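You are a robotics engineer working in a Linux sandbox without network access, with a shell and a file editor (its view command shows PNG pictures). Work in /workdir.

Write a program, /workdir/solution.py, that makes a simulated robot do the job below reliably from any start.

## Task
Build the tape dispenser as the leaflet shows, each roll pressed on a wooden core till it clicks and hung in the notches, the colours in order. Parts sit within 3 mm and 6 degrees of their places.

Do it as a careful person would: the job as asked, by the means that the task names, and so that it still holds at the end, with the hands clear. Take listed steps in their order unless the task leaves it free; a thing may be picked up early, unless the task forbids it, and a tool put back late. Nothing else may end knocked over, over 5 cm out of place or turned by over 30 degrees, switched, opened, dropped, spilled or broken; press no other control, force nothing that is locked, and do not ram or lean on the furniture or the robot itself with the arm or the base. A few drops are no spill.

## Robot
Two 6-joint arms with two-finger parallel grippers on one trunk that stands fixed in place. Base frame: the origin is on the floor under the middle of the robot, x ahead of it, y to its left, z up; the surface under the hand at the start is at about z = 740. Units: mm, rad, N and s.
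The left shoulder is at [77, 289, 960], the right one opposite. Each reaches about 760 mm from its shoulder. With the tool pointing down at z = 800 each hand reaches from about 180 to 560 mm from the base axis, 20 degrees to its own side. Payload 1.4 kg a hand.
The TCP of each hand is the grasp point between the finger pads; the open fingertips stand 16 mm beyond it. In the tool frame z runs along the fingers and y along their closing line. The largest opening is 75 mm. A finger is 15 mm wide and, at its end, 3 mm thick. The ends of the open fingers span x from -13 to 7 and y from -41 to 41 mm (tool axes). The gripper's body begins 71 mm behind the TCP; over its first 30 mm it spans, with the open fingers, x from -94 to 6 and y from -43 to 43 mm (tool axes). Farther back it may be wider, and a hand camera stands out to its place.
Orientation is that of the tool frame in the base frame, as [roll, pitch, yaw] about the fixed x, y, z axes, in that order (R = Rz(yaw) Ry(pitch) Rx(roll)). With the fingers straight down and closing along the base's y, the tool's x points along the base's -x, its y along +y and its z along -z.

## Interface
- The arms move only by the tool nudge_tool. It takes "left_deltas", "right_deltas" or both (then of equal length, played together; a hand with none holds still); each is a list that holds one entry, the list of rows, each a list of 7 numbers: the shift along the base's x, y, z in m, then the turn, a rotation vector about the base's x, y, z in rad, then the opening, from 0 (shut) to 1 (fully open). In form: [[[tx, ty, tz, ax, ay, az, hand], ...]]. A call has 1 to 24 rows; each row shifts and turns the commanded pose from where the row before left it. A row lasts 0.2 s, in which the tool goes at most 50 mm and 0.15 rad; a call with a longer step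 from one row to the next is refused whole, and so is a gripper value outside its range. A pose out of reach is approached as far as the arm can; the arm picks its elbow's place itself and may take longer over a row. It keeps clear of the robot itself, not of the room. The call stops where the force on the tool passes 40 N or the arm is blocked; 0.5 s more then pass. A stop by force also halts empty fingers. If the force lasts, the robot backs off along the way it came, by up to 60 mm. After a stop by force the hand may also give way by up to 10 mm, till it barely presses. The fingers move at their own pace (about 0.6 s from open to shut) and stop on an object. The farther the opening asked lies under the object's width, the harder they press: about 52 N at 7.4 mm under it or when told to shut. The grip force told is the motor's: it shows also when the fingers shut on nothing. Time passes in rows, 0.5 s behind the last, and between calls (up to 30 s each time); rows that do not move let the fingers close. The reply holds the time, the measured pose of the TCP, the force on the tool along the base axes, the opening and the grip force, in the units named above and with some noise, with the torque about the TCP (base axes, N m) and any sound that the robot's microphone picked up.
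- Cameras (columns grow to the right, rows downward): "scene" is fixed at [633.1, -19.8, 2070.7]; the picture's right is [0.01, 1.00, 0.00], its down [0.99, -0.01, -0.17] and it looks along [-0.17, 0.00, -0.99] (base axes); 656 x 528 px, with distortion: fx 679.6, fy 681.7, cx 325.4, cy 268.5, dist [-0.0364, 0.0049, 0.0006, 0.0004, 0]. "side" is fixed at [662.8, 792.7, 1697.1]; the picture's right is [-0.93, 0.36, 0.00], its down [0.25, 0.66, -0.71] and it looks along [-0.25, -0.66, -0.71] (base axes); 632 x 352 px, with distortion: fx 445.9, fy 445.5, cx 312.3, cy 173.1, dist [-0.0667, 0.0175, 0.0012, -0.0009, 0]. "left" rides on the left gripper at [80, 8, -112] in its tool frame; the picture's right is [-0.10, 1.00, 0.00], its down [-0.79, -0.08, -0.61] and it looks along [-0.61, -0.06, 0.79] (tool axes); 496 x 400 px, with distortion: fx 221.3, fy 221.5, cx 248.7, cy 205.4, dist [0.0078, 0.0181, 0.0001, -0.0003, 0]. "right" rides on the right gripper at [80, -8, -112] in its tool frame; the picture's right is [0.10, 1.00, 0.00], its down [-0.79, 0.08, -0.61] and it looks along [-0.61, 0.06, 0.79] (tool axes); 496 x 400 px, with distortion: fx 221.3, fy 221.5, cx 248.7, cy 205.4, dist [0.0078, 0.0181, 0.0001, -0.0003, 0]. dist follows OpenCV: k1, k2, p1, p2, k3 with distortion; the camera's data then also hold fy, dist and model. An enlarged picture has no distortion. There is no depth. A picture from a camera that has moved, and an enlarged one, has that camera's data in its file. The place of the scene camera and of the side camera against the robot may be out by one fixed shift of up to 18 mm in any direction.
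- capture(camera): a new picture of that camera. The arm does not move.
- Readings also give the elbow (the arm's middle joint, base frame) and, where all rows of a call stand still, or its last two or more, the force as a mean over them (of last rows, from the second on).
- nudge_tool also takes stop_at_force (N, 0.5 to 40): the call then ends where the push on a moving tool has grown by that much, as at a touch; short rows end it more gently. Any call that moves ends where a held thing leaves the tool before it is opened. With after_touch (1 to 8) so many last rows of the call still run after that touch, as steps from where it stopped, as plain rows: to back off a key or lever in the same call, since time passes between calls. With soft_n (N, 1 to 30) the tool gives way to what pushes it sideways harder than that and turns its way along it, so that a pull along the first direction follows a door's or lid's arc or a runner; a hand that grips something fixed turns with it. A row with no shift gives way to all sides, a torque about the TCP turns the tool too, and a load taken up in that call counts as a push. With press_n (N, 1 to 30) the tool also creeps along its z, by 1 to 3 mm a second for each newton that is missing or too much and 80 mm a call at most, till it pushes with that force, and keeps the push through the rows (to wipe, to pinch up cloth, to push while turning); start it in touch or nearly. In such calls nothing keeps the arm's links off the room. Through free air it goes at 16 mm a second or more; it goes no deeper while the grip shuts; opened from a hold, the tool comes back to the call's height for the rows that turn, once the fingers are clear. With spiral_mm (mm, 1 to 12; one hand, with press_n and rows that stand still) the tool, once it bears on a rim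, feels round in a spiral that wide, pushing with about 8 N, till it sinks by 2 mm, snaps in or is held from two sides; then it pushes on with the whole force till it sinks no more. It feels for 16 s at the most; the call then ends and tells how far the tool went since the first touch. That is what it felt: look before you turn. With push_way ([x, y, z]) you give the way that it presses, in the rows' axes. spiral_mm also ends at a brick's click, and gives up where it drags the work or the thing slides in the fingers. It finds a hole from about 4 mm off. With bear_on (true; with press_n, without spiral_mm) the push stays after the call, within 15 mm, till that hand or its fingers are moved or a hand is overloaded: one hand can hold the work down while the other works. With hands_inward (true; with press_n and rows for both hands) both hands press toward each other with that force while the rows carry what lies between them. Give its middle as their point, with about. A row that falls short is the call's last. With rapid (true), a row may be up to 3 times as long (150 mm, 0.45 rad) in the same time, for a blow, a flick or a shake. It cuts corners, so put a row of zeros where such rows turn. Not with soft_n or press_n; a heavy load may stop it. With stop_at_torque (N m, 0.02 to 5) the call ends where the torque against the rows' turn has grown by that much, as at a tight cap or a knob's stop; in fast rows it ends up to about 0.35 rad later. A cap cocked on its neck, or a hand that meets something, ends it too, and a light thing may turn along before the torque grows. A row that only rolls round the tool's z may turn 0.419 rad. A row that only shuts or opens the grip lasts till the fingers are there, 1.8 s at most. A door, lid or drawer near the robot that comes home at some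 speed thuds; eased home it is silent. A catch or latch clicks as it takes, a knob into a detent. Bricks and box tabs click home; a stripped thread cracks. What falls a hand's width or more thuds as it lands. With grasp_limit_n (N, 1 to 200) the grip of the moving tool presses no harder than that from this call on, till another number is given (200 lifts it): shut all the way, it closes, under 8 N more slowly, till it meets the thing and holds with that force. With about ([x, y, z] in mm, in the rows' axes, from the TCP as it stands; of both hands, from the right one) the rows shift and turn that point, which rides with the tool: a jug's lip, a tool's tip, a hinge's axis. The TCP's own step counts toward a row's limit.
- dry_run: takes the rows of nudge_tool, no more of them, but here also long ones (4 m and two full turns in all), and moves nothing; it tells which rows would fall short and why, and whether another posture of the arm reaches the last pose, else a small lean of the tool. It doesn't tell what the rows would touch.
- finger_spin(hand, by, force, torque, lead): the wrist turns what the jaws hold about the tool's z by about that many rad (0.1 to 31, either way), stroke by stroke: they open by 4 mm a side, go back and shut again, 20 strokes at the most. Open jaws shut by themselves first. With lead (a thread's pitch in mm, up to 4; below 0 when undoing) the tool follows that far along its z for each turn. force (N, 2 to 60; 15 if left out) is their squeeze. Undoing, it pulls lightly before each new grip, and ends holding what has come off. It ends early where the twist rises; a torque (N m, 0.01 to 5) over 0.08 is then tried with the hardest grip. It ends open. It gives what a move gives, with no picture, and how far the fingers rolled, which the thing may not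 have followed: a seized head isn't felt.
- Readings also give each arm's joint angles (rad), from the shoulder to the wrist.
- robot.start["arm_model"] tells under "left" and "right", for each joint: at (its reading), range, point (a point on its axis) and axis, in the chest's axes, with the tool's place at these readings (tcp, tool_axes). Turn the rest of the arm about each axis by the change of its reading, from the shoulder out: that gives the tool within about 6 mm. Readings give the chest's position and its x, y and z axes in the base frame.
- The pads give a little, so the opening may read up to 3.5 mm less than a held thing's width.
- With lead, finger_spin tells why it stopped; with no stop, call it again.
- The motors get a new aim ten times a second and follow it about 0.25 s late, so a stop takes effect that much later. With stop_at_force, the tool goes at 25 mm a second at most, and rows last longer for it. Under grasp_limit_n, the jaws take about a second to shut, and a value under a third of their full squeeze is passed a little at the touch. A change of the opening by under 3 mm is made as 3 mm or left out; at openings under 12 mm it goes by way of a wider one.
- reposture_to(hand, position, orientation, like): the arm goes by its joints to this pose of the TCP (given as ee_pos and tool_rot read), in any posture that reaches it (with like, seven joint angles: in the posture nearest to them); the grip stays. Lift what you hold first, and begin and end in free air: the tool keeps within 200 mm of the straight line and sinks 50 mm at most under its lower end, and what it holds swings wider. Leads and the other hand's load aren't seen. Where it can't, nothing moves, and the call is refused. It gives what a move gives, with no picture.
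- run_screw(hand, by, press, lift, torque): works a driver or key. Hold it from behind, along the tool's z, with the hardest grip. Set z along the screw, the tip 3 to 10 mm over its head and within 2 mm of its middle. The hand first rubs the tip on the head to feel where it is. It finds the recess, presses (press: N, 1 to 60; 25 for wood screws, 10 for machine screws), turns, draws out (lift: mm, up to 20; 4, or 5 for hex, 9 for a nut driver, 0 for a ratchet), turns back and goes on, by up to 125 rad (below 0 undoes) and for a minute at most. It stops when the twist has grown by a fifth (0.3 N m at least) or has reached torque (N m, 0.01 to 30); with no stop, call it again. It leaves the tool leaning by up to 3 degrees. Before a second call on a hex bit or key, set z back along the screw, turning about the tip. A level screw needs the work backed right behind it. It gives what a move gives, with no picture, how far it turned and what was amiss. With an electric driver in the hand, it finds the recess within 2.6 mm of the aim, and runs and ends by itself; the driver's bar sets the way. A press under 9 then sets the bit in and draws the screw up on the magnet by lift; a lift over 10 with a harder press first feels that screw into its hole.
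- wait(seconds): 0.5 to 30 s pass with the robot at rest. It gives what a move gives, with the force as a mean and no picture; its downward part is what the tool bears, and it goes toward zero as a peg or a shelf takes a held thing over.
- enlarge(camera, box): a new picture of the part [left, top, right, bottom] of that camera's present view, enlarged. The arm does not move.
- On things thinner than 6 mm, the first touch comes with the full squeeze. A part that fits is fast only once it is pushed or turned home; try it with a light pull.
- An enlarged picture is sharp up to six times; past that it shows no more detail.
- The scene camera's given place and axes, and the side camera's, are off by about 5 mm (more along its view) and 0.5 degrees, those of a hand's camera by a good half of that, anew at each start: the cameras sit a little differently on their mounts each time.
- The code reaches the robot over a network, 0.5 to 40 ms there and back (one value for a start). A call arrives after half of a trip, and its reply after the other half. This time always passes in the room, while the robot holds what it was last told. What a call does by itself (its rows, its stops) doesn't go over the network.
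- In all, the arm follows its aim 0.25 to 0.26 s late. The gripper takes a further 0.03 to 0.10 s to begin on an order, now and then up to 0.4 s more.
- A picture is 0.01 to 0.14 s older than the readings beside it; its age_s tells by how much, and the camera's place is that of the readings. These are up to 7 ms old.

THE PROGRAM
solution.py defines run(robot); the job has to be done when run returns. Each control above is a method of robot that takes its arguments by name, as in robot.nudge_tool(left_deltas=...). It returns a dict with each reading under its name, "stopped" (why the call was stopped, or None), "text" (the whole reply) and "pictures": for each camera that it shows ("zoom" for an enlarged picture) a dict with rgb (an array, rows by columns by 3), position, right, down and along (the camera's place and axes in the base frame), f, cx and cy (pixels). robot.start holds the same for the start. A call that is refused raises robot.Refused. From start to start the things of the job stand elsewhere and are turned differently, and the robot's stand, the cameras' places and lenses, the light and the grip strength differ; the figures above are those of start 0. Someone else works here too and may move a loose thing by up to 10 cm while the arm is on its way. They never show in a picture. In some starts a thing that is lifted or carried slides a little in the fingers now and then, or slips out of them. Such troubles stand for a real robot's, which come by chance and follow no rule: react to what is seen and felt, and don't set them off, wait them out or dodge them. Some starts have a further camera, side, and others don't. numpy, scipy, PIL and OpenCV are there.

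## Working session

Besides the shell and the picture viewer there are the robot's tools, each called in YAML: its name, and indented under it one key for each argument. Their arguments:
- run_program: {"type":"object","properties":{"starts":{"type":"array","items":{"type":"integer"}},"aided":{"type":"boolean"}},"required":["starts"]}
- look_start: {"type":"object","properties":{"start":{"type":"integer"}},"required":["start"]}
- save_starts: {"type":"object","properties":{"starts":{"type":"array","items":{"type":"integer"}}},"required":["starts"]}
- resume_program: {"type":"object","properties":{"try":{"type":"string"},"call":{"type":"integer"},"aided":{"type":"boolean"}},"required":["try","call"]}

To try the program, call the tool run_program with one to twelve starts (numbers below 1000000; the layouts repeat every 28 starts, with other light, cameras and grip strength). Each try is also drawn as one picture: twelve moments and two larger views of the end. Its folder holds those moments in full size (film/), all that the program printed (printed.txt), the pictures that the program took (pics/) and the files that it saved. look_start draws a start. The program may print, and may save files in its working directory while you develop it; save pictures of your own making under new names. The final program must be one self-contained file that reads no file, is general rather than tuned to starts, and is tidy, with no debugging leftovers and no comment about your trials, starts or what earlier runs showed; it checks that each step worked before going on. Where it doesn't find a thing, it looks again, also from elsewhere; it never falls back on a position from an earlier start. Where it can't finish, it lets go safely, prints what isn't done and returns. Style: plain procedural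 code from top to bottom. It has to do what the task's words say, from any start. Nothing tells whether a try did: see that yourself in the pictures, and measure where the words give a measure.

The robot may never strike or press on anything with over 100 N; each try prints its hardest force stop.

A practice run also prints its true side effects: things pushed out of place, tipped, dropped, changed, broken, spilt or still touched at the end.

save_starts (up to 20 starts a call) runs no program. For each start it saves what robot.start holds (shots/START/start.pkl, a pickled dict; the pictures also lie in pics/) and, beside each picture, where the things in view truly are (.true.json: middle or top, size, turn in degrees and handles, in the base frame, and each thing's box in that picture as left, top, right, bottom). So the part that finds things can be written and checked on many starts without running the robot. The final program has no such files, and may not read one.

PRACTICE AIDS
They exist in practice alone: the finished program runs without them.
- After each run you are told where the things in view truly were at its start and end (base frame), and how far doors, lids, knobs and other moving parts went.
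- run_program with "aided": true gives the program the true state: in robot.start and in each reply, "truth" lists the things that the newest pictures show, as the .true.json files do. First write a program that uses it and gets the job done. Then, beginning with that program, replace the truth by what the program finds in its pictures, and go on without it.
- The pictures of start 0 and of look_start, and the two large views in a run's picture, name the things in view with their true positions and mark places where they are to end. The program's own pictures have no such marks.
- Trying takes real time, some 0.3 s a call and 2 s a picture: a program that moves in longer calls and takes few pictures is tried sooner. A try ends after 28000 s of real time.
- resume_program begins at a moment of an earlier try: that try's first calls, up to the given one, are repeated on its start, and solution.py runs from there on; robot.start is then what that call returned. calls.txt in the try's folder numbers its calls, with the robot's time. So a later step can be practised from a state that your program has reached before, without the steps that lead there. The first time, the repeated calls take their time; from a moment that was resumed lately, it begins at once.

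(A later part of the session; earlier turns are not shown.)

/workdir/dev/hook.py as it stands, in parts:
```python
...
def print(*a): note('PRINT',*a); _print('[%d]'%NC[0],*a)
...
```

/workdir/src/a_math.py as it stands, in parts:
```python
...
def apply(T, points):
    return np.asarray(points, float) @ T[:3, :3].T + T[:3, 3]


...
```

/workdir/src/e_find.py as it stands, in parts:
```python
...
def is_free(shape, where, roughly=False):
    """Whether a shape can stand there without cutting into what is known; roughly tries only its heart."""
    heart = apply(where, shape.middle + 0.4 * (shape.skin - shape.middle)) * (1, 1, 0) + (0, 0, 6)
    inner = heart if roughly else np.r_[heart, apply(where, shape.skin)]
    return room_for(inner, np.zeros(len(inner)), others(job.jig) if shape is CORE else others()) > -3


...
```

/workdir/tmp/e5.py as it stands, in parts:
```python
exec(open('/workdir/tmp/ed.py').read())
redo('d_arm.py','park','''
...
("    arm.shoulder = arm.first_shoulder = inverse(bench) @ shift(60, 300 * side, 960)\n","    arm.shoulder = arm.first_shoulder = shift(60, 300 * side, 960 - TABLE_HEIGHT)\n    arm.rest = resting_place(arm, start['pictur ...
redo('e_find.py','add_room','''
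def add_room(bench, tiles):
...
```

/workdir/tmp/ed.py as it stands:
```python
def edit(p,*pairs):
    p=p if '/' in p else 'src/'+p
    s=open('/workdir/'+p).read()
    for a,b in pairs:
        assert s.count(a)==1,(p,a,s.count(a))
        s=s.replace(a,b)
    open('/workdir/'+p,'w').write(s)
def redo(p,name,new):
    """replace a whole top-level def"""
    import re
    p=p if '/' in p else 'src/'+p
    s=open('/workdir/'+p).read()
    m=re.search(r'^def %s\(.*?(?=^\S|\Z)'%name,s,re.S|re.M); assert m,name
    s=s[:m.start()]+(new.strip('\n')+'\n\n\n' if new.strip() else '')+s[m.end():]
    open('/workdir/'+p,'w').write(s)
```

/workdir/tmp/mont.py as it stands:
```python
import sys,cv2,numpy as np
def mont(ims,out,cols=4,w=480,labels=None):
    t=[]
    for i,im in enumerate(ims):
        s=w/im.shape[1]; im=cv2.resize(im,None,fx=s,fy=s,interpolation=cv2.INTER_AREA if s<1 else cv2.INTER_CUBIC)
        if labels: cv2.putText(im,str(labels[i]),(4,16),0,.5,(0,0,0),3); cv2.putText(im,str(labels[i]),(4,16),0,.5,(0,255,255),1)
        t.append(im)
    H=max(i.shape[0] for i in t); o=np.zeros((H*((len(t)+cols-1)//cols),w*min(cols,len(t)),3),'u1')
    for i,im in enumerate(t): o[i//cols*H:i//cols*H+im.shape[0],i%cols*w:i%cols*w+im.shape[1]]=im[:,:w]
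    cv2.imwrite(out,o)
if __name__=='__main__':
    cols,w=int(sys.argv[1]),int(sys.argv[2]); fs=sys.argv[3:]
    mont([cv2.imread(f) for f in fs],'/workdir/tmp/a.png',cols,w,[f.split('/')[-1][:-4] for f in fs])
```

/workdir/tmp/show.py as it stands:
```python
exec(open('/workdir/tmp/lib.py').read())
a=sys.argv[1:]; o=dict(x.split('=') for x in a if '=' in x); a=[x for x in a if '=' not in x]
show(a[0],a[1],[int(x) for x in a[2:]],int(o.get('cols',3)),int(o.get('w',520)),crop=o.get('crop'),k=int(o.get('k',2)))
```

```bash
cd /workdir && python - <<'E'
exec(open('/workdir/tmp/ed.py').read())
edit('e_find.py',("""    heart = apply(where, shape.middle + 0.4 * (shape.skin - shape.middle)) * (1, 1, 0) + (0, 0, 6)
    inner = heart if roughly else np.r_[heart, apply(where, shape.skin)]
""","""    heart = apply(where, shape.middle + 0.4 * (shape.skin - shape.middle))
    inner = np.r_[heart, heart * (1, 1, 0) + (0, 0, 6), apply(where, shape.skin[:0] if roughly else shape.skin)]
"""))
E
grep -n -A75 "^press_roll red" runs/029_start169/debug.txt | cut -c1-190 | head -110
```

```text
308:press_roll red roll red  (call 254, t 447, real 814)
309-stand_core red roll  (call 254, t 447, real 814)
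310-  pick right core  (call 254, t 447, real 823)
311-    sight 257 right n=1835 jump [0.0 0.0 0.2 | 0.0 0.0 0.0] tcp [361.5  77.1  75.9] w 50.2
312-      fit core 0.79/126 [-0.4 0.1 0.0 | -0.0 -0.0 0.0] +- [0.2 0.2 0.1] ERR [ 0.2  -0.55 -0.24] tilt 0/0.0
313-    sight 259 right n=1849 jump [0.3 -0.4 -0.2 | -0.0 -0.1 0.0] tcp [361.7  77.8  57.3] w 50.2
314-      fit core 0.77/125 [0.1 -0.0 0.0 | -0.0 -0.0 0.0] +- [0.2 0.2 0.1] ERR [ 0.09 -0.49 -0.24] tilt 0/0.0
315-    sight 264 right n=1542 jump [-0.4 0.5 -0.2 | 0.0 0.1 -0.0] tcp [359.9  79.3  75.5] w 29.6
316-      fit core 0.78/103 [-1.3 -0.0 -0.2 | 0.0 -0.1 -0.0] +- [0.7 0.1 1. ] ERR [ 0.08 -0.25  0.74] tilt 1/0.5
317-      fit core 0.78/106 [-2.4 -0.0 1.7 | -0.0 -1.1 -0.0] +- [1.2 0.1 1.5] ERR [-1.18 -0.22  2.67] tilt 1/1.5
318-      hold [-0.9 -0.0 -0.3 | 0.0 0.3 -0.0] ERR [ 0.08 -0.25  0.74] tilt 1/0.5
319-   -> tilt 0 w 29.6 in-hand [-0.9 -0.0 -0.3 | 0.0 0.3 -0.0]
320-  line_up right 0.17  (call 264, t 468, real 833)
321-    sight 266 right n=1927 jump [0.0 -0.2 0.4 | -0.1 0.1 -0.1] tcp [534.6 143.9  81.6] w 29.6
322-      fit core 0.68/104 [-0.1 -0.0 0.6 | 0.0 -0.3 0.0] +- [0.7 0.1 1. ] ERR [-0.34  0.06  1.24] tilt 1/0.1
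323-      fit core 0.67/105 [-0.1 -0.0 1.0 | 0.0 -1.7 0.0] +- [1.2 0.1 1.5] ERR [-0.62  0.07  1.61] tilt 1/1.4
324-      hold [-0.9 0.0 -0.3 | -0.0 0.3 -0.0] ERR [-0.16  0.08  0.66] tilt 1/0.4
325-      fit jig 0.67/277 [0.3 0.1 0.0 | 0.0 -0.0 0.1] +- [0.1 0.1 0. ] 
326-      glide 32 q3 2.22 miss [0.7 0.8 10.3 | -0.0 -0.2 -0.0]
327-    sight 269 right n=1764 jump [0.1 -0.2 -0.6 | -0.0 -0.1 0.0] tcp [534.9 143.4  59. ] w 29.6
328-      fit core 0.64/101 [0.3 -0.0 0.3 | 0.0 -0.2 0.0] +- [0.7 0.1 1. ] ERR [0.63 0.22 1.56] tilt 1/0.1
329-      fit core 0.64/105 [0.7 -0.0 -0.1 | 0.0 -1.3 0.0] +- [1.3 0.1 1.7] ERR [0.87 0.21 1.16] tilt 1/1.0
330-      hold [-0.9 -0.0 -0.3 | -0.0 0.3 -0.0] ERR [0.4  0.22 1.26] tilt 1/0.3
331-      fit jig 0.69/223 [0.1 -0.0 0.0 | 0.0 0.0 0.0] +- [0.1 0.1 0. ] 
332-      glide 19 q3 2.22 miss [0.7 0.5 18.8 | 0.0 -0.3 0.1]
333-      glide 19 q3 2.22 miss [0.4 0.5 18.7 | 0.1 -0.3 0.0]
334-    sight 274 right n=1779 jump [0.2 -0.2 0.4 | -0.0 -0.0 0.0] tcp [534.9 143.2  58.9] w 29.6
335-      fit core 0.64/101 [0.3 -0.0 0.3 | 0.0 -0.2 0.0] +- [0.8 0.1 1. ] ERR [-0.31  0.31  1.64] tilt 1/0.2
336-      fit core 0.64/105 [0.7 -0.0 -0.0 | 0.0 -1.3 0.0] +- [1.4 0.1 1.7] ERR [-0.13  0.31  1.32] tilt 1/1.1
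337-      hold [-0.9 0.0 -0.3 | -0.0 0.3 -0.0] ERR [-0.52  0.32  1.36] tilt 1/0.3
338-      fit jig 0.69/223 [-0.0 -0.0 0.0 | 0.0 0.0 0.0] +- [0.1 0.1 0. ] 
339-      glide 19 q3 2.22 miss [0.9 0.2 19.2 | -0.1 -0.4 0.0]
340-      glide 19 q3 2.21 miss [1.1 -0.0 19.2 | -0.2 -0.5 0.1]
341-      glide 19 q3 2.21 miss [1.0 -0.0 18.9 | -0.3 -0.6 0.1]
342-      glide 19 q3 2.21 miss [1.3 -0.3 19.0 | -0.3 -0.6 0.0]
343-    sight 283 right n=1758 jump [-0.6 0.4 0.2 | 0.1 0.1 0.0] tcp [534.9 142.9  58.9] w 29.6
344-      fit core 0.64/104 [0.2 -0.0 0.3 | 0.0 -0.2 0.0] +- [0.7 0.1 1. ] ERR [-0.07  0.5   1.63] tilt 1/0.4
345-      fit core 0.64/105 [0.7 -0.0 -0.1 | 0.0 -1.3 0.0] +- [1.3 0.1 1.7] ERR [0.16 0.5  1.25] tilt 1/0.8
346-      hold [-0.9 -0.0 -0.3 | -0.0 0.3 0.0] ERR [-0.26  0.51  1.33] tilt 1/0.6
347-      fit jig 0.69/219 [0.0 0.0 0.0 | 0.0 0.0 -0.0] +- [0.1 0.1 0. ] 
348-      glide 19 q3 2.21 miss [0.7 0.1 19.3 | -0.3 -0.6 0.0]
349-      glide 19 q3 2.21 miss [0.9 0.0 19.2 | -0.3 -0.6 0.0]
350-      glide 19 q3 2.21 miss [1.0 0.1 19.2 | -0.3 -0.7 0.1]
351-      glide 19 q3 2.21 miss [1.0 -0.2 19.2 | -0.4 -0.7 0.0]
352-    sight 292 right n=1776 jump [-0.1 -0.0 -0.1 | 0.0 -0.0 0.0] tcp [535.1 142.6  58.9] w 29.6
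353-      fit core 0.65/104 [0.2 -0.0 0.3 | 0.0 -0.2 0.0] +- [0.7 0.1 1. ] ERR [ 0.38 -0.41  1.68] tilt 1/0.6
354-      fit core 0.64/105 [0.5 -0.0 0.1 | 0.0 -1.3 0.0] +- [1.3 0.1 1.7] ERR [ 0.47 -0.41  1.47] tilt 1/0.5
355-      hold [-0.9 -0.0 -0.3 | -0.0 0.3 -0.0] ERR [ 0.2  -0.39  1.37] tilt 1/0.9
356-      fit jig 0.70/216 [0.0 -0.0 0.0 | 0.0 0.0 0.0] +- [0.1 0.1 0. ] 
357-      glide 19 q3 2.21 miss [0.9 -0.2 19.2 | -0.5 -0.8 0.0]
358-      glide 19 q3 2.21 miss [1.0 -0.4 18.9 | -0.6 -0.9 0.0]
359-      glide 19 q3 2.20 miss [1.1 -0.4 19.2 | -0.7 -1.0 -0.0]
360-      glide 19 q3 2.20 miss [1.1 -0.6 19.1 | -0.8 -1.1 0.0]
361-    sight 301 right n=1762 jump [0.1 -0.0 -0.0 | -0.0 -0.0 -0.0] tcp [535.5 142.2  58.8] w 29.6
362-      fit core 0.65/101 [0.2 -0.0 0.3 | 0.0 -0.2 0.0] +- [0.7 0.1 1. ] ERR [ 0.05 -0.41  1.69] tilt 1/1.1
363-      fit core 0.65/105 [0.7 -0.0 -0.1 | 0.0 -1.5 0.0] +- [1.3 0.1 1.7] ERR [ 0.28 -0.42  1.25] tilt 1/0.2
364-      hold [-0.9 -0.0 -0.3 | -0.0 0.3 -0.0] ERR [-0.15 -0.41  1.39] tilt 1/1.3
365-      fit jig 0.71/216 [-0.0 -0.0 0.0 | 0.0 0.0 0.0] +- [0.1 0.1 0. ] 
366-      glide 19 q3 2.20 miss [1.4 -0.5 19.0 | -0.8 -1.1 0.0]
367-      glide 19 q3 2.20 miss [1.7 -0.9 19.0 | -0.9 -1.2 0.0]
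368-      glide 19 q3 2.20 miss [1.5 -0.7 19.0 | -0.9 -1.3 0.0]
369-      glide 19 q3 2.20 miss [2.0 -0.7 19.0 | -1.0 -1.4 0.1]
370-    sight 310 right n=1755 jump [-0.2 -0.2 0.1 | -0.0 0.1 -0.0] tcp [536.  141.9  58.8] w 29.6
371-      fit core 0.65/101 [0.2 0.0 0.3 | 0.0 -0.2 0.0] +- [0.8 0.1 1. ] ERR [0.57 0.48 1.7 ] tilt 2/1.5
372-      fit core 0.65/105 [0.7 -0.0 -0.1 | 0.0 -1.5 0.0] +- [1.4 0.1 1.7] ERR [0.81 0.47 1.27] tilt 2/0.3
373-      hold [-0.9 -0.0 -0.3 | -0.0 0.3 0.0] ERR [0.39 0.48 1.4 ] tilt 2/1.7
374-      fit jig 0.70/217 [0.0 -0.0 0.0 | 0.0 0.0 0.0] +- [0.1 0.1 0. ] 
375-      glide 19 q3 2.20 miss [1.8 -1.1 19.0 | -1.1 -1.4 -0.0]
376-      glide 19 q3 2.20 miss [1.9 -1.0 19.2 | -1.1 -1.5 0.0]
377-      glide 19 q3 2.20 miss [2.0 -1.4 18.9 | -1.2 -1.6 0.1]
378-      glide 19 q3 2.20 miss [2.3 -1.6 19.0 | -1.3 -1.7 0.1]
379-    sight 319 right n=1719 jump [0.0 0.4 0.1 | 0.1 -0.0 -0.0] tcp [536.5 141.7  58.9] w 29.6
380-      fit core 0.66/104 [0.1 -0.0 0.3 | 0.0 -0.3 0.0] +- [0.7 0.1 1. ] ERR [0.12 0.26 1.74] tilt 2/1.8
381-      fit core 0.65/105 [0.7 -0.0 -0.1 | 0.0 -1.7 0.0] +- [1.3 0.1 1.7] ERR [0.41 0.26 1.3 ] tilt 2/0.4
382-      hold [-0.9 0.0 -0.3 | -0.0 0.3 0.0] ERR [0.04 0.28 1.4 ] tilt 2/2.1
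383-      fit jig 0.70/214 [0.0 0.0 0.0 | 0.0 -0.0 -0.0] +- [0.1 0.1 0. ] 
--
674:press_roll red roll red  (call 554, t 792, real 1118)
675-stand_core red roll  (call 554, t 792, real 1118)
676-  line_up right 0.17  (call 554, t 792, real 1134)
677-PRINT mishap: the right arm is held up on its way
678:press_roll red roll red  (call 560, t 804, real 1143)
679-stand_core red roll  (call 560, t 804, real 1143)
680-  line_up right 0.17  (call 560, t 804, real 1153)
681-PRINT mishap: the right arm is held up on its way
682:press_roll red roll red  (call 566, t 815, real 1160)
683-stand_core red roll  (call 566, t 815, real 1160)
684-  line_up right 0.17  (call 566, t 815, real 1167)
685-PRINT mishap: the right arm is held up on its way
686-PRINT not done: gave up
687-END call 572 t 827 real 1175 cpu 134
```

```bash
cd /workdir && sed -n '/^press_roll red/,$p' runs/029_start169/debug.txt | grep -v "fit \|hold \|glide 1" | cut -c1-200 | tail -48; echo; sed -n '/^press_roll red/,$p' runs/029_start195/debug.txt | grep -v "fit \|hold \|glide 1\|sight" | cut -c1-200 | head -50
```

```text
      glide 23 q3 2.11 miss [-2.1 1.9 4.7 | 0.1 0.1 0.1]
    sight 478 right n=1671 jump [-0.4 -0.3 2.9 | -0.1 0.1 0.0] tcp [531.  142.5  56.6] w 29.6
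      glide 20 q3 2.10 miss [-0.6 0.1 19.3 | -0.6 -0.5 0.1]
    sight 483 right n=1684 jump [-0.3 0.5 -1.6 | 0.1 0.0 -0.0] tcp [532.7 141.5  57.1] w 29.6
    sight 486 right n=1676 jump [-0.2 0.1 -0.1 | 0.0 0.1 0.0] tcp [533.5 140.9  57. ] w 29.6
   -> [0.1 -0.1 25.1 | -0.6 -0.7 0.1]
  bear_down right 3.0  (call 486, t 716, real 1048)
      send 488 r lag [   0  149   92 -227   -2    1] F [1 0 0] w 29.6 stopped in row 15 (right hand): the force on the tool passed its limit at 40 N (the readings are from after the stop); the command
   -> [5.4 -4.7 26.0 | -1.8 -2.2 0.1] F [ 1. -0.  0.]
  line_up right 0.06  (call 489, t 722, real 1052)
    sight 491 right n=1782 jump [-0.2 0.1 -0.7 | 0.0 0.0 0.0] tcp [529.9 148.7  67.5] w 29.6
    sight 493 right n=1574 jump [0.6 -0.4 2.9 | -0.1 -0.1 -0.0] tcp [529.9 150.   51.5] w 29.6
    sight 502 right n=1567 jump [-0.2 0.1 -1.5 | 0.0 -0.0 -0.1] tcp [530.3 150.1  51.6] w 29.6
    sight 511 right n=1578 jump [-0.4 0.4 -0.1 | 0.1 0.1 0.1] tcp [530.5 150.2  51.6] w 29.6
    sight 520 right n=1565 jump [0.1 0.0 0.0 | -0.0 0.0 -0.0] tcp [530.8 150.4  51.6] w 29.6
      glide 7 q3 2.09 miss [-0.7 1.7 5.9 | -0.3 -0.5 0.2]
      glide 6 q3 2.09 miss [-0.5 1.8 5.8 | -0.3 -0.6 0.2]
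      glide 6 q3 2.09 miss [-0.8 1.8 6.0 | -0.3 -0.6 0.2]
    sight 525 right n=1461 jump [-1.7 2.4 5.8 | 0.6 0.4 0.1] tcp [531.1 150.4  51.3] w 29.6
    sight 534 right n=1559 jump [1.2 -2.0 -5.6 | -0.5 -0.4 -0.0] tcp [531.1 150.6  51.5] w 29.6
      glide 7 q3 2.09 miss [-2.5 4.5 12.5 | 0.8 0.1 0.2]
      glide 6 q3 2.09 miss [-0.3 1.6 5.6 | -0.2 -0.7 0.1]
    sight 540 right n=1458 jump [-1.8 2.7 6.2 | 0.6 0.5 0.1] tcp [531.4 150.5  51.2] w 29.6
      send 542 r lag [   9  155  102 -166  -32   19] F [2 0 1] w 29.6 stopped in row 4 (right hand): the force on the tool passed its limit at 40 N (the readings are from after the stop); the commande
      send 545 r lag [  10  152  104 -173  -38   20] F [ 2 -1  1] w 29.6 stopped in row 6 (right hand): the force on the tool passed its limit at 40 N (the readings are from after the stop); the comma
      glide 21 q3 2.08 miss [-2.1 7.7 19.4 | 1.1 -0.6 0.4]
      glide 21 q3 2.08 miss [-1.9 7.3 18.1 | 1.1 -0.6 0.5]
      send 550 r lag [  10  150   99 -192  -44   21] F [ 2 -1  1] w 29.6 stopped in row 6 (right hand): the force on the tool passed its limit at 40 N (the readings are from after the stop); the comma
      glide 20 q3 2.08 miss [3.7 3.8 19.4 | 0.3 -2.0 0.5]
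   -> [4.1 3.9 26.9 | 0.3 -2.0 0.5]
  bear_down right 3.0  (call 551, t 787, real 1114)
      send 553 r lag [  10  171  110 -258  -49   22] F [-1  0  0] w 29.6 stopped in row 11 (right hand): the force on the tool passed its limit at 41 N (the readings are from after the stop); the comm
   -> [10.9 -1.4 27.8 | -1.1 -3.7 0.7] F [-1.  0.  0.]
PRINT mishap: the core does not go into the jig
press_roll red roll red  (call 554, t 792, real 1118)
stand_core red roll  (call 554, t 792, real 1118)
  line_up right 0.17  (call 554, t 792, real 1134)
PRINT mishap: the right arm is held up on its way
press_roll red roll red  (call 560, t 804, real 1143)
stand_core red roll  (call 560, t 804, real 1143)
  line_up right 0.17  (call 560, t 804, real 1153)
PRINT mishap: the right arm is held up on its way
press_roll red roll red  (call 566, t 815, real 1160)
stand_core red roll  (call 566, t 815, real 1160)
  line_up right 0.17  (call 566, t 815, real 1167)
PRINT mishap: the right arm is held up on its way
PRINT not done: gave up
END call 572 t 827 real 1175 cpu 134

press_roll red roll red  (call 210, t 406, real 837)
stand_core red roll  (call 210, t 406, real 837)
  pick right core  (call 210, t 406, real 847)
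      glide 50 q3 1.89 miss [1.9 -2.3 -2.7 | -0.6 -0.5 0.0]
   -> tilt 0 w 29.7 in-hand [-0.5 -0.0 -0.3 | 0.0 -0.0 0.0]
  line_up right 0.17  (call 224, t 444, real 865)
      glide 33 q3 1.59 miss [-0.8 0.6 10.0 | 0.2 0.2 -0.1]
      glide 20 q3 1.59 miss [-0.8 -0.2 19.4 | -0.0 0.1 -0.1]
      glide 20 q3 1.59 miss [-1.0 -0.1 19.7 | -0.0 0.1 -0.1]
      glide 20 q3 1.59 miss [-0.8 -0.1 19.7 | -0.0 0.1 -0.1]
   -> [-0.6 0.2 27.2 | -0.0 0.1 -0.2]
  bear_down right 3.0  (call 238, t 460, real 878)
   -> [-1.1 0.0 24.0 | 0.0 0.0 -0.1] F [ 1.  1. 19.]
      glide 4 q3 1.59 miss [0.2 0.1 5.5 | -0.0 0.0 0.0]
  line_up right 0.17  (call 240, t 465, real 882)
      glide 33 q3 1.59 miss [-0.2 -0.2 9.9 | -0.2 -0.2 -0.2]
      glide 20 q3 1.59 miss [0.5 -0.1 19.4 | -0.2 -0.4 -0.2]
      glide 20 q3 1.59 miss [0.5 -0.4 19.6 | -0.3 -0.4 -0.2]
      glide 20 q3 1.59 miss [0.4 -0.3 19.6 | -0.3 -0.4 -0.1]
      glide 20 q3 1.59 miss [0.9 -0.2 19.4 | -0.2 -0.5 -0.0]
      glide 20 q3 1.59 miss [0.8 -0.2 19.4 | -0.3 -0.6 -0.1]
      glide 20 q3 1.58 miss [0.7 -0.3 19.6 | -0.3 -0.6 -0.0]
      glide 20 q3 1.59 miss [0.7 -0.2 19.7 | -0.3 -0.6 -0.1]
      glide 20 q3 1.58 miss [0.8 -0.4 19.6 | -0.5 -0.7 -0.0]
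      glide 20 q3 1.58 miss [0.8 -0.2 19.6 | -0.5 -0.8 -0.1]
      glide 20 q3 1.58 miss [0.8 -0.3 19.4 | -0.5 -0.8 -0.0]
      glide 20 q3 1.57 miss [0.5 -0.2 19.4 | -0.6 -0.9 -0.0]
      glide 20 q3 1.58 miss [0.9 -0.3 19.6 | -0.5 -1.1 0.1]
      glide 20 q3 1.58 miss [1.2 -0.2 19.6 | -0.6 -0.9 -0.1]
      glide 20 q3 1.58 miss [1.0 -0.4 19.4 | -0.7 -0.9 -0.1]
      glide 20 q3 1.58 miss [1.4 -0.7 19.5 | -0.6 -1.1 -0.1]
      glide 20 q3 1.58 miss [1.9 -0.5 19.5 | -0.7 -1.1 -0.1]
      glide 20 q3 1.57 miss [1.5 -0.7 19.7 | -0.7 -1.1 -0.1]
      glide 20 q3 1.58 miss [1.7 -0.6 19.7 | -0.6 -1.1 -0.0]
   -> [1.9 -0.7 27.2 | -0.6 -1.0 -0.0]
  bear_down right 3.0  (call 303, t 533, real 938)
   -> [2.3 -1.9 21.3 | -1.0 -1.2 -0.1] F [-1.  0. 29.]
  line_up right 0.17  (call 305, t 538, real 942)
      glide 20 q3 1.58 miss [3.0 -2.5 9.0 | -1.2 -1.1 -0.0]
      glide 20 q3 1.58 miss [2.9 -2.5 19.7 | -1.1 -1.1 0.1]
      glide 20 q3 1.57 miss [2.9 -2.6 19.6 | -1.2 -1.4 0.1]
      glide 20 q3 1.57 miss [3.1 -2.4 19.6 | -1.2 -1.4 0.1]
      glide 20 q3 1.58 miss [3.2 -2.7 19.6 | -1.2 -1.4 0.0]
      glide 20 q3 1.58 miss [2.7 -2.5 19.5 | -1.2 -1.3 0.1]
      glide 20 q3 1.58 miss [2.7 -2.5 19.3 | -1.2 -1.3 0.1]
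      glide 20 q3 1.58 miss [3.0 -2.6 19.5 | -1.2 -1.4 0.2]
      glide 20 q3 1.58 miss [2.8 -2.4 19.5 | -1.2 -1.3 0.0]
      glide 20 q3 1.58 miss [3.0 -2.6 19.4 | -1.1 -1.4 -0.1]
      glide 20 q3 1.58 miss [3.3 -2.6 19.7 | -1.1 -1.5 -0.1]
      glide 20 q3 1.58 miss [3.2 -2.6 19.6 | -1.1 -1.5 -0.1]
```

```bash
cd /workdir && sed -n '/^hang_roll yellow/,$p' runs/029_start192/debug.txt | cut -c1-200 | head -50; grep -n -B16 "the base is not in" runs/029_start172/debug.txt | cut -c1-200
```

```text
hang_roll yellow roll -14.5  (call 339, t 607, real 986)
  hand_over right  (call 339, t 607, real 986)
    sight 342 right n=2026 jump [-0.3 -0.0 -0.1 | 0.0 0.1 -0.0] tcp [321.3  39.8 139.5] w 46.8
      fit yellow roll 0.79/229 [0.2 0.0 -0.6 | -0.0 -0.3 -0.0] +- [0.6 0.1 0.9] ERR [-0.34 -0.13 -0.25] tilt 34/33.8
      fit yellow roll 0.78/231 [0.8 0.0 -1.2 | -0.0 -1.0 0.0] +- [0.9 0.1 1.3] ERR [ 0.07 -0.14 -0.84] tilt 34/33.1
      hold [-0.3 -0.0 -0.7 | 0.0 -0.5 -0.0] ERR [-0.53 -0.16  0.39] tilt 34/34.1
    sight 346 left n=1704 jump [0.3 0.4 -0.1 | 0.0 0.0 0.0] tcp [312.  -27.8 171. ] w 34.1
      fit yellow roll 0.72/84 [-0.1 -0.0 -0.2 | 0.2 0.1 -0.0] +- [0.7 1.3 0.2] ERR [-0.62 -0.43  0.48] tilt 33/34.2
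    sight 348 left n=1625 jump [0.2 0.1 0.3 | 0.0 0.0 0.0] tcp [317.  -11.7 157.9] w 34.1
      fit yellow roll 0.71/80 [-0.3 -0.3 -0.2 | 0.1 -0.1 0.0] +- [0.7 1.3 0.2] ERR [-0.44 -0.42  0.8 ] tilt 33/34.1
    sight 350 left n=1350 jump [0.0 -0.1 -0.0 | -0.0 0.0 0.0] tcp [316.4   1.  150.4] w 34.1
      fit yellow roll 0.69/85 [-0.5 -0.5 -0.6 | -0.1 -0.2 0.0] +- [0.8 1.2 0.2] ERR [-0.21 -0.07  0.97] tilt 33/34.0
PRINT mishap: the yellow roll is not in the left hand
hang_roll yellow roll -14.5  (call 354, t 634, real 1013)
  hand_over right  (call 354, t 634, real 1013)
    sight 358 right n=1989 jump [0.0 -1.0 -0.6 | -0.1 -0.0 0.1] tcp [321.3  38.5 138.8] w 46.8
      fit yellow roll 0.79/229 [0.2 0.0 -0.6 | -0.0 -0.3 0.0] +- [0.6 0.1 0.9] ERR [-0.24 -0.1  -0.56] tilt 34/34.0
      fit yellow roll 0.78/231 [0.8 0.0 -1.2 | -0.0 -0.9 0.0] +- [0.9 0.1 1.3] ERR [ 0.17 -0.12 -1.15] tilt 34/33.4
      hold [-0.3 -0.0 -0.7 | -0.0 -0.5 0.0] ERR [-0.43 -0.13  0.07] tilt 34/34.3
    sight 362 left n=1645 jump [0.3 0.5 0.5 | 0.1 0.0 -0.0] tcp [314.  -27.5 171.7] w 34.3
      fit yellow roll 0.72/86 [0.4 0.2 0.5 | 0.2 -0.0 0.0] +- [0.7 1.3 0.2] ERR [-0.16 -0.43  0.2 ] tilt 34/34.5
    sight 364 left n=1621 jump [-0.1 -0.2 -0.0 | -0.0 0.0 0.0] tcp [315.  -11.4 157.4] w 34.3
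      fit yellow roll 0.69/69 [0.4 0.0 1.1 | -0.3 -0.3 -0.0] +- [0.8 1.3 0.3] ERR [-0.04 -0.19  0.92] tilt 34/34.1
    sight 366 left n=1378 jump [-0.2 -0.1 -0.2 | -0.0 0.0 0.0] tcp [315.6   1.7 151.6] w 34.3
      fit yellow roll 0.68/86 [0.3 -0.1 0.6 | -0.0 -0.4 -0.0] +- [0.8 1.2 0.2] ERR [0.04 0.27 1.06] tilt 34/34.3
PRINT mishap: the yellow roll is not in the left hand
hang_roll yellow roll -14.5  (call 370, t 662, real 1040)
  hand_over right  (call 370, t 662, real 1040)
    sight 374 right n=1996 jump [-0.1 -1.2 0.2 | -0.0 0.1 0.2] tcp [321.5  38.5 139.2] w 46.7
      fit yellow roll 0.78/225 [0.3 0.0 -0.6 | -0.0 -0.3 -0.0] +- [0.6 0.1 0.9] ERR [-0.65 -0.28 -0.07] tilt 34/34.1
      fit yellow roll 0.78/226 [0.8 0.0 -1.3 | -0.0 -0.9 -0.0] +- [0.9 0.1 1.3] ERR [-0.23 -0.3  -0.69] tilt 34/33.4
      hold [-0.3 -0.0 -0.7 | -0.0 -0.5 -0.0] ERR [-0.86 -0.32  0.57] tilt 34/34.3
    sight 378 left n=1688 jump [0.2 0.3 0.1 | 0.0 0.1 -0.0] tcp [313.2 -27.1 170.4] w 33.5
      fit yellow roll 0.70/79 [0.3 0.1 0.4 | 0.2 -0.0 0.0] +- [0.7 1.3 0.2] ERR [ 0.08 -0.64  0.12] tilt 34/34.6
    sight 380 left n=1653 jump [0.0 -0.1 -0.0 | -0.0 -0.0 0.0] tcp [314.8 -10.  160.1] w 33.5
      fit yellow roll 0.71/85 [0.2 -0.1 0.3 | 0.3 -0.1 0.0] +- [0.8 1.3 0.2] ERR [ 0.18 -0.55  0.3 ] tilt 34/34.7
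    sight 382 left n=1370 jump [0.1 -0.1 0.0 | -0.0 -0.0 -0.0] tcp [316.    1.  151.1] w 33.5
      fit yellow roll 0.69/82 [0.2 -0.3 0.3 | -0.2 -0.3 -0.0] +- [0.8 1.2 0.2] ERR [ 0.13 -0.57  0.53] tilt 34/34.2
PRINT mishap: the yellow roll is not in the left hand
hang_roll yellow roll -14.5  (call 387, t 692, real 1073)
  hand_over right  (call 387, t 692, real 1073)
    sight 391 right n=1995 jump [-0.4 -0.0 -0.3 | 0.0 0.0 -0.1] tcp [319.9  40.3 140.8] w 46.7
      fit yellow roll 0.78/225 [0.3 0.0 -0.7 | -0.0 -0.2 -0.0] +- [0.6 0.1 0.9] ERR [-0.5   0.13 -0.69] tilt 34/34.1
      fit yellow roll 0.78/226 [0.8 0.0 -1.3 | -0.0 -0.9 -0.0] +- [0.9 0.1 1.3] ERR [-0.08  0.11 -1.3 ] tilt 34/33.5
      hold [-0.3 -0.0 -0.7 | -0.0 -0.5 0.0] ERR [-0.71  0.08 -0.03] tilt 34/34.4
    sight 395 left n=1649 jump [0.2 0.4 0.1 | 0.0 0.0 -0.0] tcp [311.9 -26.9 170.2] w 34.5
      fit yellow roll 0.69/69 [0.2 0.1 1.1 | -0.1 -0.2 -0.0] +- [0.8 1.3 0.3] ERR [ 0.64 -0.87  0.08] tilt 34/34.3
    sight 397 left n=1629 jump [-0.2 -0.0 0.2 | -0.0 -0.0 0.1] tcp [313.7  -8.7 161.3] w 34.5
      fit yellow roll 0.69/83 [0.2 0.1 1.0 | -0.0 -0.3 -0.0] +- [0.9 1.3 0.3] ERR [ 0.82 -0.03  0.67] tilt 34/34.4
    sight 399 left n=1267 jump [0.2 -0.1 -0.2 | -0.0 0.0 -0.1] tcp [314.6   3.9 154.7] w 34.5
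14-    sight 48 right n=1288 jump [-0.0 -0.4 -0.2 | -0.0 0.1 0.0] tcp [503.8  53.2 142.5] w 75.0
15-    sight 51 right n=1016 jump [2.5 -1.0 -1.8 | -0.2 -0.3 0.0] tcp [271.2 154.7 143.4] w 75.0
16-    sight 54 right n=973 jump [-0.5 -0.4 0.3 | -0.1 0.1 0.1] tcp [539.6 152.7 141.7] w 75.0
17-    sight 56 right n=976 jump [-0.0 0.2 0.1 | 0.0 0.0 -0.0] tcp [480.   20.5 130. ] w 75.0
18-search   (call 56, t 151, real 226)
19-registered [0.49 0.49]
20- -> None
21-place_base   (call 56, t 151, real 554)
22-  pick right base  (call 56, t 151, real 629)
23-    sight 59 right n=2161 jump [-0.5 0.1 0.8 | 0.1 0.1 -0.1] tcp [328.4 130.1  78.7] w 54.0
24-      fit base 0.84/808 [0.0 0.0 -0.1 | -0.0 0.0 0.0] +- [0.1 0.1 0.1] ERR [-0.13 -0.14 -0.06] tilt 0/0.1
25-    sight 61 right n=1778 jump [1.0 0.0 -0.4 | -0.1 -0.2 0.0] tcp [332.  128.3  56.1] w 54.0
26-      fit base 0.80/758 [0.0 0.0 -0.0 | -0.0 0.0 -0.0] +- [0.1 0.1 0.1] ERR [-0.11 -0.17 -0.09] tilt 0/0.1
27-      send 67 r lag [  3 -28   2   6  -2   2] F [ 0 -1  0] w 0.0 stopped in row 9 (right hand): the held thing left the tool; the commanded pose is now the measured one
28-      glide 50 q3 1.00 miss [-0.1 0.1 -5.8 | -0.1 -0.5 0.1]
29-    sight 68 right n=2014 jump [-0.7 -0.4 0.5 | 0.0 0.1 0.0] tcp [327.8 128.8  70.6] w 0.0
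30:PRINT mishap: the base is not in the right hand
```

```bash
cd /workdir && ls runs/029_start192/ && sed -n '349,356p' runs/029_start192/calls.txt | cut -c1-300; python tmp/show.py 029 192 346 350 366 w=520 cols=3; grep -h "^   -> w " runs/02[789]_start*/debug.txt | awk '{print $3}' | sort -n | uniq -c | tr '\n' ';'
```

```text
calls.txt
debug.txt
film
film.png
log.pkl
pics
printed.txt
solution.py
349 628.0 s nudge_tool
350 628.0 s enlarge
351 629.7 s nudge_tool
352 630.6 s nudge_tool
353 631.5 s nudge_tool
354 633.8 s nudge_tool
355 642.9 s nudge_tool
356 644.2 s nudge_tool
     11 15.9;     29 16.0;     29 16.1;      8 16.2;
```

View /workdir/tmp/a.png

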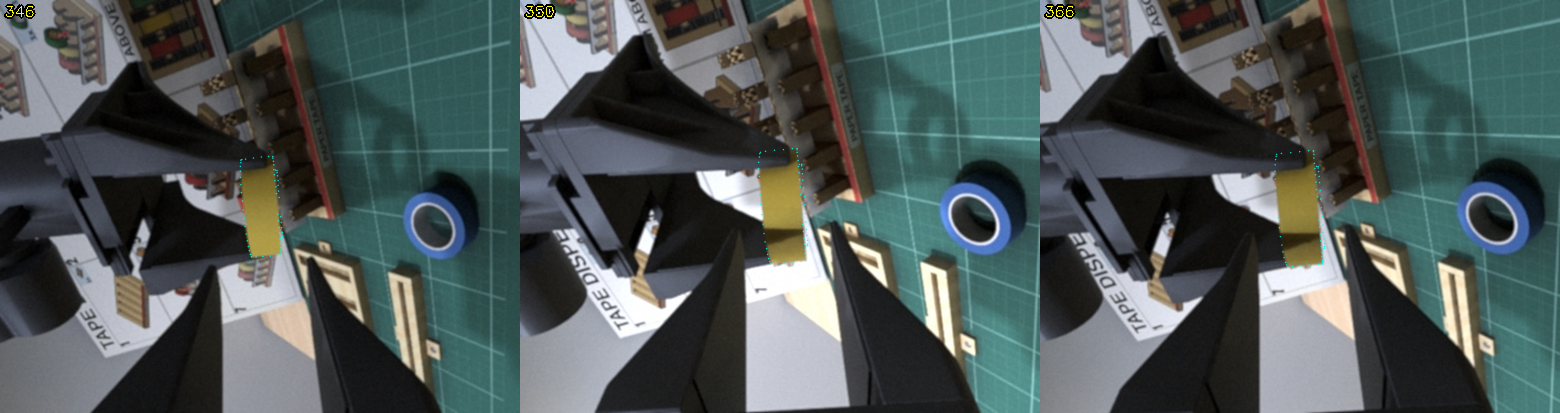

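```bash
cd /workdir && python - <<'E'
import re,glob,collections
C=collections.Counter()
for f in sorted(glob.glob('runs/02[789]_start*/debug.txt')):
    t=open(f).read()
    for blk in re.split(r'\n(?=press_roll|hang_roll)',t):
        if blk.startswith('press_roll') and 'bear_down' in blk:
            L=blk.split('\n'); last=None; snap=None; offs=[]
            for i,l in enumerate(L):
                m=re.match(r'  bear_down \w+ ([\d.]+)',l)
                if m: last=float(m.group(1))
                if 'snap' in l: snap=last
                m=re.match(r'   -> \[(\S+) (\S+) (\S+) \|.*F',l)
                if m and last and last>=5: offs.append((last,float(m.group(3))))
            if offs: C[snap]+=1
            if offs and (snap is None or snap>25): print(f[5:17],snap,offs)
print(C)
E
grep -h "heard" runs/02[789]_start*/debug.txt | sed 's/.*heard/heard/' | cut -c1-60 | sort | uniq -c; cat tmp/t_plan.py | head -50; cat tmp/lib.py | head -70
```

```text
027_start114 32.0 [(5.0, 0.4), (15.0, -1.3), (25.0, -2.1), (32.0, -3.8)]
027_start114 32.0 [(5.0, 0.9), (15.0, -0.2), (25.0, -0.7), (32.0, -2.2)]
027_start114 40.0 [(5.0, 0.3), (15.0, -0.2), (25.0, -1.6), (32.0, -2.4), (40.0, -4.1)]
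027_start116 32.0 [(5.0, -0.0), (15.0, -2.0), (25.0, -2.9), (32.0, -4.4)]
027_start116 32.0 [(5.0, 0.3), (15.0, -1.1), (25.0, -2.9), (32.0, -4.4)]
027_start119 32.0 [(5.0, -0.6), (15.0, -1.0), (25.0, -2.4), (32.0, -4.2)]
027_start119 32.0 [(5.0, -0.2), (15.0, -1.4), (25.0, -1.9), (32.0, -4.5)]
027_start128 32.0 [(5.0, -0.5), (15.0, -1.1), (25.0, -2.2), (32.0, -4.7)]
028_start145 32.0 [(5.0, -0.0), (15.0, -0.9), (25.0, -1.8), (32.0, -3.5)]
028_start145 40.0 [(5.0, 0.8), (15.0, 0.0), (25.0, -1.4), (32.0, -2.4), (40.0, -3.9)]
028_start145 32.0 [(5.0, 0.3), (15.0, -1.2), (25.0, -2.5), (32.0, -3.3)]
028_start154 32.0 [(5.0, 0.9), (15.0, 0.1), (25.0, -0.6), (32.0, -2.0)]
028_start155 32.0 [(5.0, -0.2), (15.0, -1.3), (25.0, -2.8), (32.0, -5.0)]
028_start155 32.0 [(5.0, -0.2), (15.0, -0.7), (25.0, -2.1), (32.0, -4.4)]
028_start155 40.0 [(5.0, 0.3), (15.0, -0.5), (25.0, -2.2), (32.0, -3.0), (40.0, -5.0)]
028_start158 32.0 [(5.0, -0.3), (15.0, -1.2), (25.0, -2.2), (32.0, -3.5)]
028_start160 32.0 [(5.0, 0.7), (15.0, 0.1), (25.0, -0.2), (32.0, -1.6)]
028_start160 32.0 [(5.0, 0.6), (15.0, 0.1), (25.0, -0.7), (32.0, -2.1)]
028_start160 32.0 [(5.0, 0.7), (15.0, 0.2), (25.0, 0.0), (32.0, -1.3)]
028_start161 32.0 [(5.0, 0.4), (15.0, -1.4), (25.0, -1.9), (32.0, -4.9)]
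028_start162 32.0 [(5.0, -0.2), (15.0, -1.2), (25.0, -3.1), (32.0, -4.6)]
028_start163 40.0 [(5.0, 0.3), (15.0, -0.5), (25.0, -1.6), (32.0, -2.8), (40.0, -4.3)]
028_start163 32.0 [(5.0, -0.2), (15.0, -1.8), (25.0, -2.7), (32.0, -3.9)]
029_start168 32.0 [(5.0, 0.7), (15.0, 0.1), (25.0, -0.1), (32.0, -1.3)]
029_start168 32.0 [(5.0, 0.7), (15.0, -0.1), (25.0, -0.3), (32.0, -1.5)]
029_start168 40.0 [(5.0, 0.9), (15.0, 0.5), (25.0, -0.2), (32.0, -0.5), (40.0, -1.3)]
029_start171 32.0 [(5.0, -0.1), (15.0, -0.7), (25.0, -1.5), (32.0, -2.8)]
029_start171 32.0 [(5.0, 0.6), (15.0, -0.5), (25.0, -0.9), (32.0, -2.6)]
029_start171 40.0 [(5.0, 0.4), (15.0, -0.9), (25.0, -1.3), (32.0, -1.8), (40.0, -3.2)]
029_start171 32.0 [(5.0, 0.4), (15.0, -1.1), (25.0, -2.5), (32.0, -4.0)]
029_start172 40.0 [(5.0, 0.1), (15.0, -1.1), (25.0, -1.8), (32.0, -2.2), (40.0, -3.9)]
029_start172 32.0 [(5.0, 0.2), (15.0, -2.0), (25.0, -3.2), (32.0, -4.9)]
029_start172 40.0 [(5.0, 0.3), (15.0, -0.8), (25.0, -2.3), (32.0, -3.0), (40.0, -4.9)]
029_start175 32.0 [(5.0, 0.1), (15.0, -1.3), (25.0, -2.8), (32.0, -3.5)]
029_start176 40.0 [(5.0, 0.8), (15.0, 0.0), (25.0, -1.2), (32.0, -1.4), (40.0, -2.6)]
029_start176 32.0 [(5.0, 0.9), (15.0, 0.3), (25.0, -0.3), (32.0, -1.9)]
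029_start192 None [(5.0, -2.1), (15.0, -2.4), (25.0, -3.5), (32.0, -3.9), (40.0, -5.6), (46.0, -9.7)]
029_start193 40.0 [(5.0, 0.5), (15.0, -0.7), (25.0, -1.5), (32.0, -2.2), (40.0, -3.9)]
029_start194 32.0 [(5.0, -0.6), (15.0, -1.4), (25.0, -2.0), (32.0, -3.9)]
029_start194 32.0 [(5.0, 0.3), (15.0, -0.6), (25.0, -1.4), (32.0, -3.1)]
Counter({25.0: 39, 32.0: 29, 40.0: 10, 15.0: 2, None: 1})
     79 heard: snap
      1 heard: snap | stopped in row 12 (left hand): the arm was blo
exec(open('/workdir/tmp/lib.py').read())
def world(s):
    st=load_start(s); B=bench_truth(s); I=inverse(B)
    job.things=[]; job.trunk, job.mat = add_thing('trunk', TRUNK, I), new_thing('mat', None, np.eye(4))
    job.arms=[new_arm(n,st) for n in('left','right')]
    for a in job.arms: a.motors=a.rest.copy(); a.shoulder=I@shift(z=740)@a.shoulder
    add_room(B,[]); lf=job.things[-2]; lf.pose=flat(300,258); job.things[-1].pose=shift(y=258)
    job.jig=add_thing('jig',JIG,flat(494.4,180)); rack=add_thing('rack',RACK,flat(109.7,180.2)); h=add_thing('holder',HOLDER,flat(125,70))
    job.cheeks=[add_thing('cheek', CHEEK, rack.pose @ shift(x, 0, FLOOR), rack) for x in RACK_SLOTS]
    job.rail=add_thing('rail',RAIL,h.pose@shift(z=FLOOR),h); job.cores=[]; R={}
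    for t in truths(s):
        c=apply(I,t['centre']); n=t['name']
        if 'base' in n: job.base=add_thing('base',BASE,flat(c[0],c[1],np.radians(t['yaw'])-yaw_of(B)))
        if 'core' in n:
            T=shift(*c)
            if t['tilt']:
                d=c[:2]-(494.4,180); k=np.argmax(np.abs(d)); w=np.zeros(3); w[k]=np.sign(d[k]); T=pose(turn(np.cross((0,0,1),w)*np.radians(t['tilt'])),c)
            job.cores.append(add_thing('core',CORE,T@shift(z=-14)))
        if 'roll' in n: R[n.split()[0]]=add_thing(n,ROLLS[n.split()[0]],flat(*c[:2]))
        if n=='leaflet': lf.pose=flat(c[0],c[1]-96)
    job.rolls=[R[c] for c in TAPES]; add_grips()
def tell(p):
    return '--' if p[1] is None else '%s%d/%.1f'%(p[1].name[0].upper(),np.degrees(np.arccos(-p[2].tool[2,2])),p[0])
if __name__=='__main__':
  for s in [int(a) for a in sys.argv[1:]] or range(28):
    t0=time.time(); world(s); o=['%2d %4d (%d,%d) y%4d'%(s,np.degrees(yaw_of(bench_truth(s))),*job.base.pose[:2,3],np.degrees(yaw_of(job.base.pose)))]
    for c,x in list(zip(job.cheeks,SLOTS))[::-1]:
        g=[new_goal(job.base,shift(x,0,SLOT_FLOOR),8)]; o.append(tell(plan_pick(c,g))); c.pose=job.base.pose@g[0].pose
    g=[new_goal(job.base,shift(0,RAIL_SLOT,SLOT_FLOOR+RAIL_SEAT),15)]; o.append('rail '+tell(plan_pick(job.rail,g))); job.rail.pose=job.base.pose@g[0].pose
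    o.append('cores')
    for c in job.cores:
        if c.pose[2,3]<6: o.append(tell(plan_pick(c,[new_goal(job.jig,shift(*h,7),5) for h in HOLES])))
    o.append('rolls')
    for c in job.rolls: o.append(tell(plan_pick(c,[new_goal(job.jig,shift(*h,13.5),16) for h in HOLES])))
    o.append('hang'); sp=new_thing('sp',SPOOLS['red'],np.eye(4))
    for x in(-43.5,43.5):
        g=[new_goal(job.base,shift(x,NOTCH,SLOT_FLOOR+v)@pose(ry(sd*np.pi/2))@shift(z=-14),30,.1*(v-46)) for v in(46,49,52) for sd in(1,-1)]
        o.append('/'.join('%.1f'%min(plan_placing(a,sp,gr,g)[0] for gr in sp.shape.grips) for a in job.arms))
    print(' '.join(o),'%.0fs'%(time.time()-t0))
import sys,glob,pickle,json,time; sys.path.insert(0,'/workdir/tmp')
from mont import mont
for _f in sorted(glob.glob('/workdir/src/*.py')): exec(compile(open(_f).read(),_f,'exec'))
np.set_printoptions(precision=2,suppress=True,linewidth=200)
def load_start(s): return pickle.load(open(f'/workdir/shots/{s}/start.pkl','rb'))
def truths(s):
    th={}
    for f in glob.glob(f'/workdir/shots/{s%28}/pics/*.true.json'):
        for t in json.load(open(f))['things']: th[(t['name'],tuple(t['centre']))]=t
    return list(th.values())
def bench_truth(s):
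    r=[t for t in truths(s) if t['name']=='combed rail'][0]
    return flat(*r['centre'][:2],np.radians(r['yaw']),740)@shift(-125,-70)
def bgr(p): return np.clip(p.rgb[...,::-1],0,255).astype('u1').copy()
def ortho(p,low,high,step=1,z=0): return np.clip(sample(p.rgb,project(p,plane_points(low,high,step,z)))[::-1,:,::-1],0,255).astype('u1').copy()
def rect(p,O,U,V,ur,vr,res=.15,tick=5):
    us=np.arange(*ur,res);vs=np.arange(vr[1],vr[0],-res);A,B=np.meshgrid(us,vs)
    X=np.array(O,float)+A[...,None]*np.array(U,float)+B[...,None]*np.array(V,float)
    o=np.clip(sample(p.rgb,project(p,X))[...,::-1],0,255).astype('u1').copy()
    for a in np.arange(np.ceil(ur[0]/tick)*tick,ur[1],tick):
        for b in np.arange(np.ceil(vr[0]/tick)*tick,vr[1],tick):
            cv2.circle(o,(int(round((a-ur[0])/res)),int(round((vr[1]-b)/res))),1,(255,0,255),-1)
        if a%(2*tick)==0: cv2.putText(o,'%d'%a,(int((a-ur[0])/res)-10,o.shape[0]-3),0,.4,(255,0,255),1)
    for b in np.arange(np.ceil(vr[0]/tick)*tick,vr[1],tick):
        if b%(2*tick)==0: cv2.putText(o,'%d'%b,(0,int((vr[1]-b)/res)+4),0,.4,(255,0,255),1)
    return o
def load_log(run,s=None):
    L=pickle.load(open(glob.glob(f'/workdir/runs/{run}*/log.pkl' if s is None else f'/workdir/runs/{run}_start{s}/log.pkl')[0],'rb'))
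    for e in L:
        if 'pic' in e:
            p=e['pic']; p.rgb=cv2.imdecode(p.rgb,1)[...,::-1].astype('f4'); p.chroma=None; p.hand=hand_solids(p.pose@inverse(e['eye']),e['width']) if 'eye' in e else []
    return L
S15=[2,4,5,7,9,11,12,13,15,19,21,27]
def tiles_of(L): return [e['pic'] for e in L if e['kind']=='scene' and e['cam']=='scene'][1:7]
def mosaic(tiles,low=(-60,-60),high=(720,450),step=1,z=0):
    P=plane_points(low,high,step,z); out=np.zeros(P.shape[:2]+(3,),'f4'); best=np.full(P.shape[:2],0.)
    for p in tiles:
        px=project(p,P); d=np.minimum(px,p.size-1-px).min(-1); m=d>best; out[m]=sample(p.rgb,px)[m]; best[m]=d[m]
    return np.clip(out[::-1,:,::-1],0,255).astype('u1').copy()

def overlay(p,things,k=2,crop=None,blockers=None):
    im=cv2.resize(bgr(p),None,fx=k,fy=k,interpolation=cv2.INTER_CUBIC); allp=[]
    for t in things:
        if t.shape.edges is None: continue
        S=edge_samples(p,t.shape,t.pose,[b for b in (things if blockers is None else blockers) if b is not t])
        for q in S.pixels: cv2.circle(im,tuple(np.rint((q+.5)*k-.5).astype(int)),1,(255,0,255),-1)
    if crop is not None:
        px=(project(p,apply(crop.pose,crop.shape.corners))+.5)*k; c=(px.min(0)+px.max(0))/2; r=np.ptp(px,axis=0).max()/2*1.3
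        im=cv2.warpAffine(im,np.array([[1,0,r-c[0]],[0,1,r-c[1]]]).round(),(int(2*r),int(2*r)))
    return im
def scene_of(run,s):
    L=load_log(run,s); job.things=[]; job.scene=[e for e in L if e['kind']=='scene'][0]['pic']; T=tiles_of(L); find_mat(job.scene); refine_scene(T); return L,T

def things_of(e): return [new_thing(n,eval(s),p) for n,s,p in e['things'] if s]
def entry(L,n): return [e for e in L if e['kind']=='sight' and e['pic'].n==n][0]
def show(run,s,ns,cols=3,w=520,out='tmp/a.png',crop=None,k=2):
    L=load_log(run,s); ims=[]; lab=[]
    for n in ns:
        e=entry(L,n); p=e['pic']; TH=things_of(e)
        im=cv2.resize(bgr(p),None,fx=k,fy=k,interpolation=cv2.INTER_CUBIC); last=None
        for f in e['fits']:
            sh=eval(f['shape']); p.pose=f['camera']; p.hand=hand_solids(p.pose@inverse(e['eye']),e['width'])
            S=edge_samples(p,sh,f['pose'],[b for b in TH if not(b.shape is sh and np.abs(b.pose-f['first']).max()<8)])
            for q in S.pixels: cv2.circle(im,tuple(np.rint((q+.5)*k-.5).astype(int)),1,(255,0,255) if f['name']==e['held'] else (255,255,0),-1)
            if crop and crop in f['name']: last=(project(p,apply(f['pose'],sh.corners))+.5)*k
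        if not e['fits']: im=overlay(p,TH,k)
        if last is not None:
            c=(last.min(0)+last.max(0))/2; r=np.ptp(last,axis=0).max()/2*1.4
            im=cv2.warpAffine(im,np.array([[1,0,r-c[0]],[0,1,r-c[1]]]).round(),(int(2*r),int(2*r)))
        ims.append(im); lab.append(n)
```

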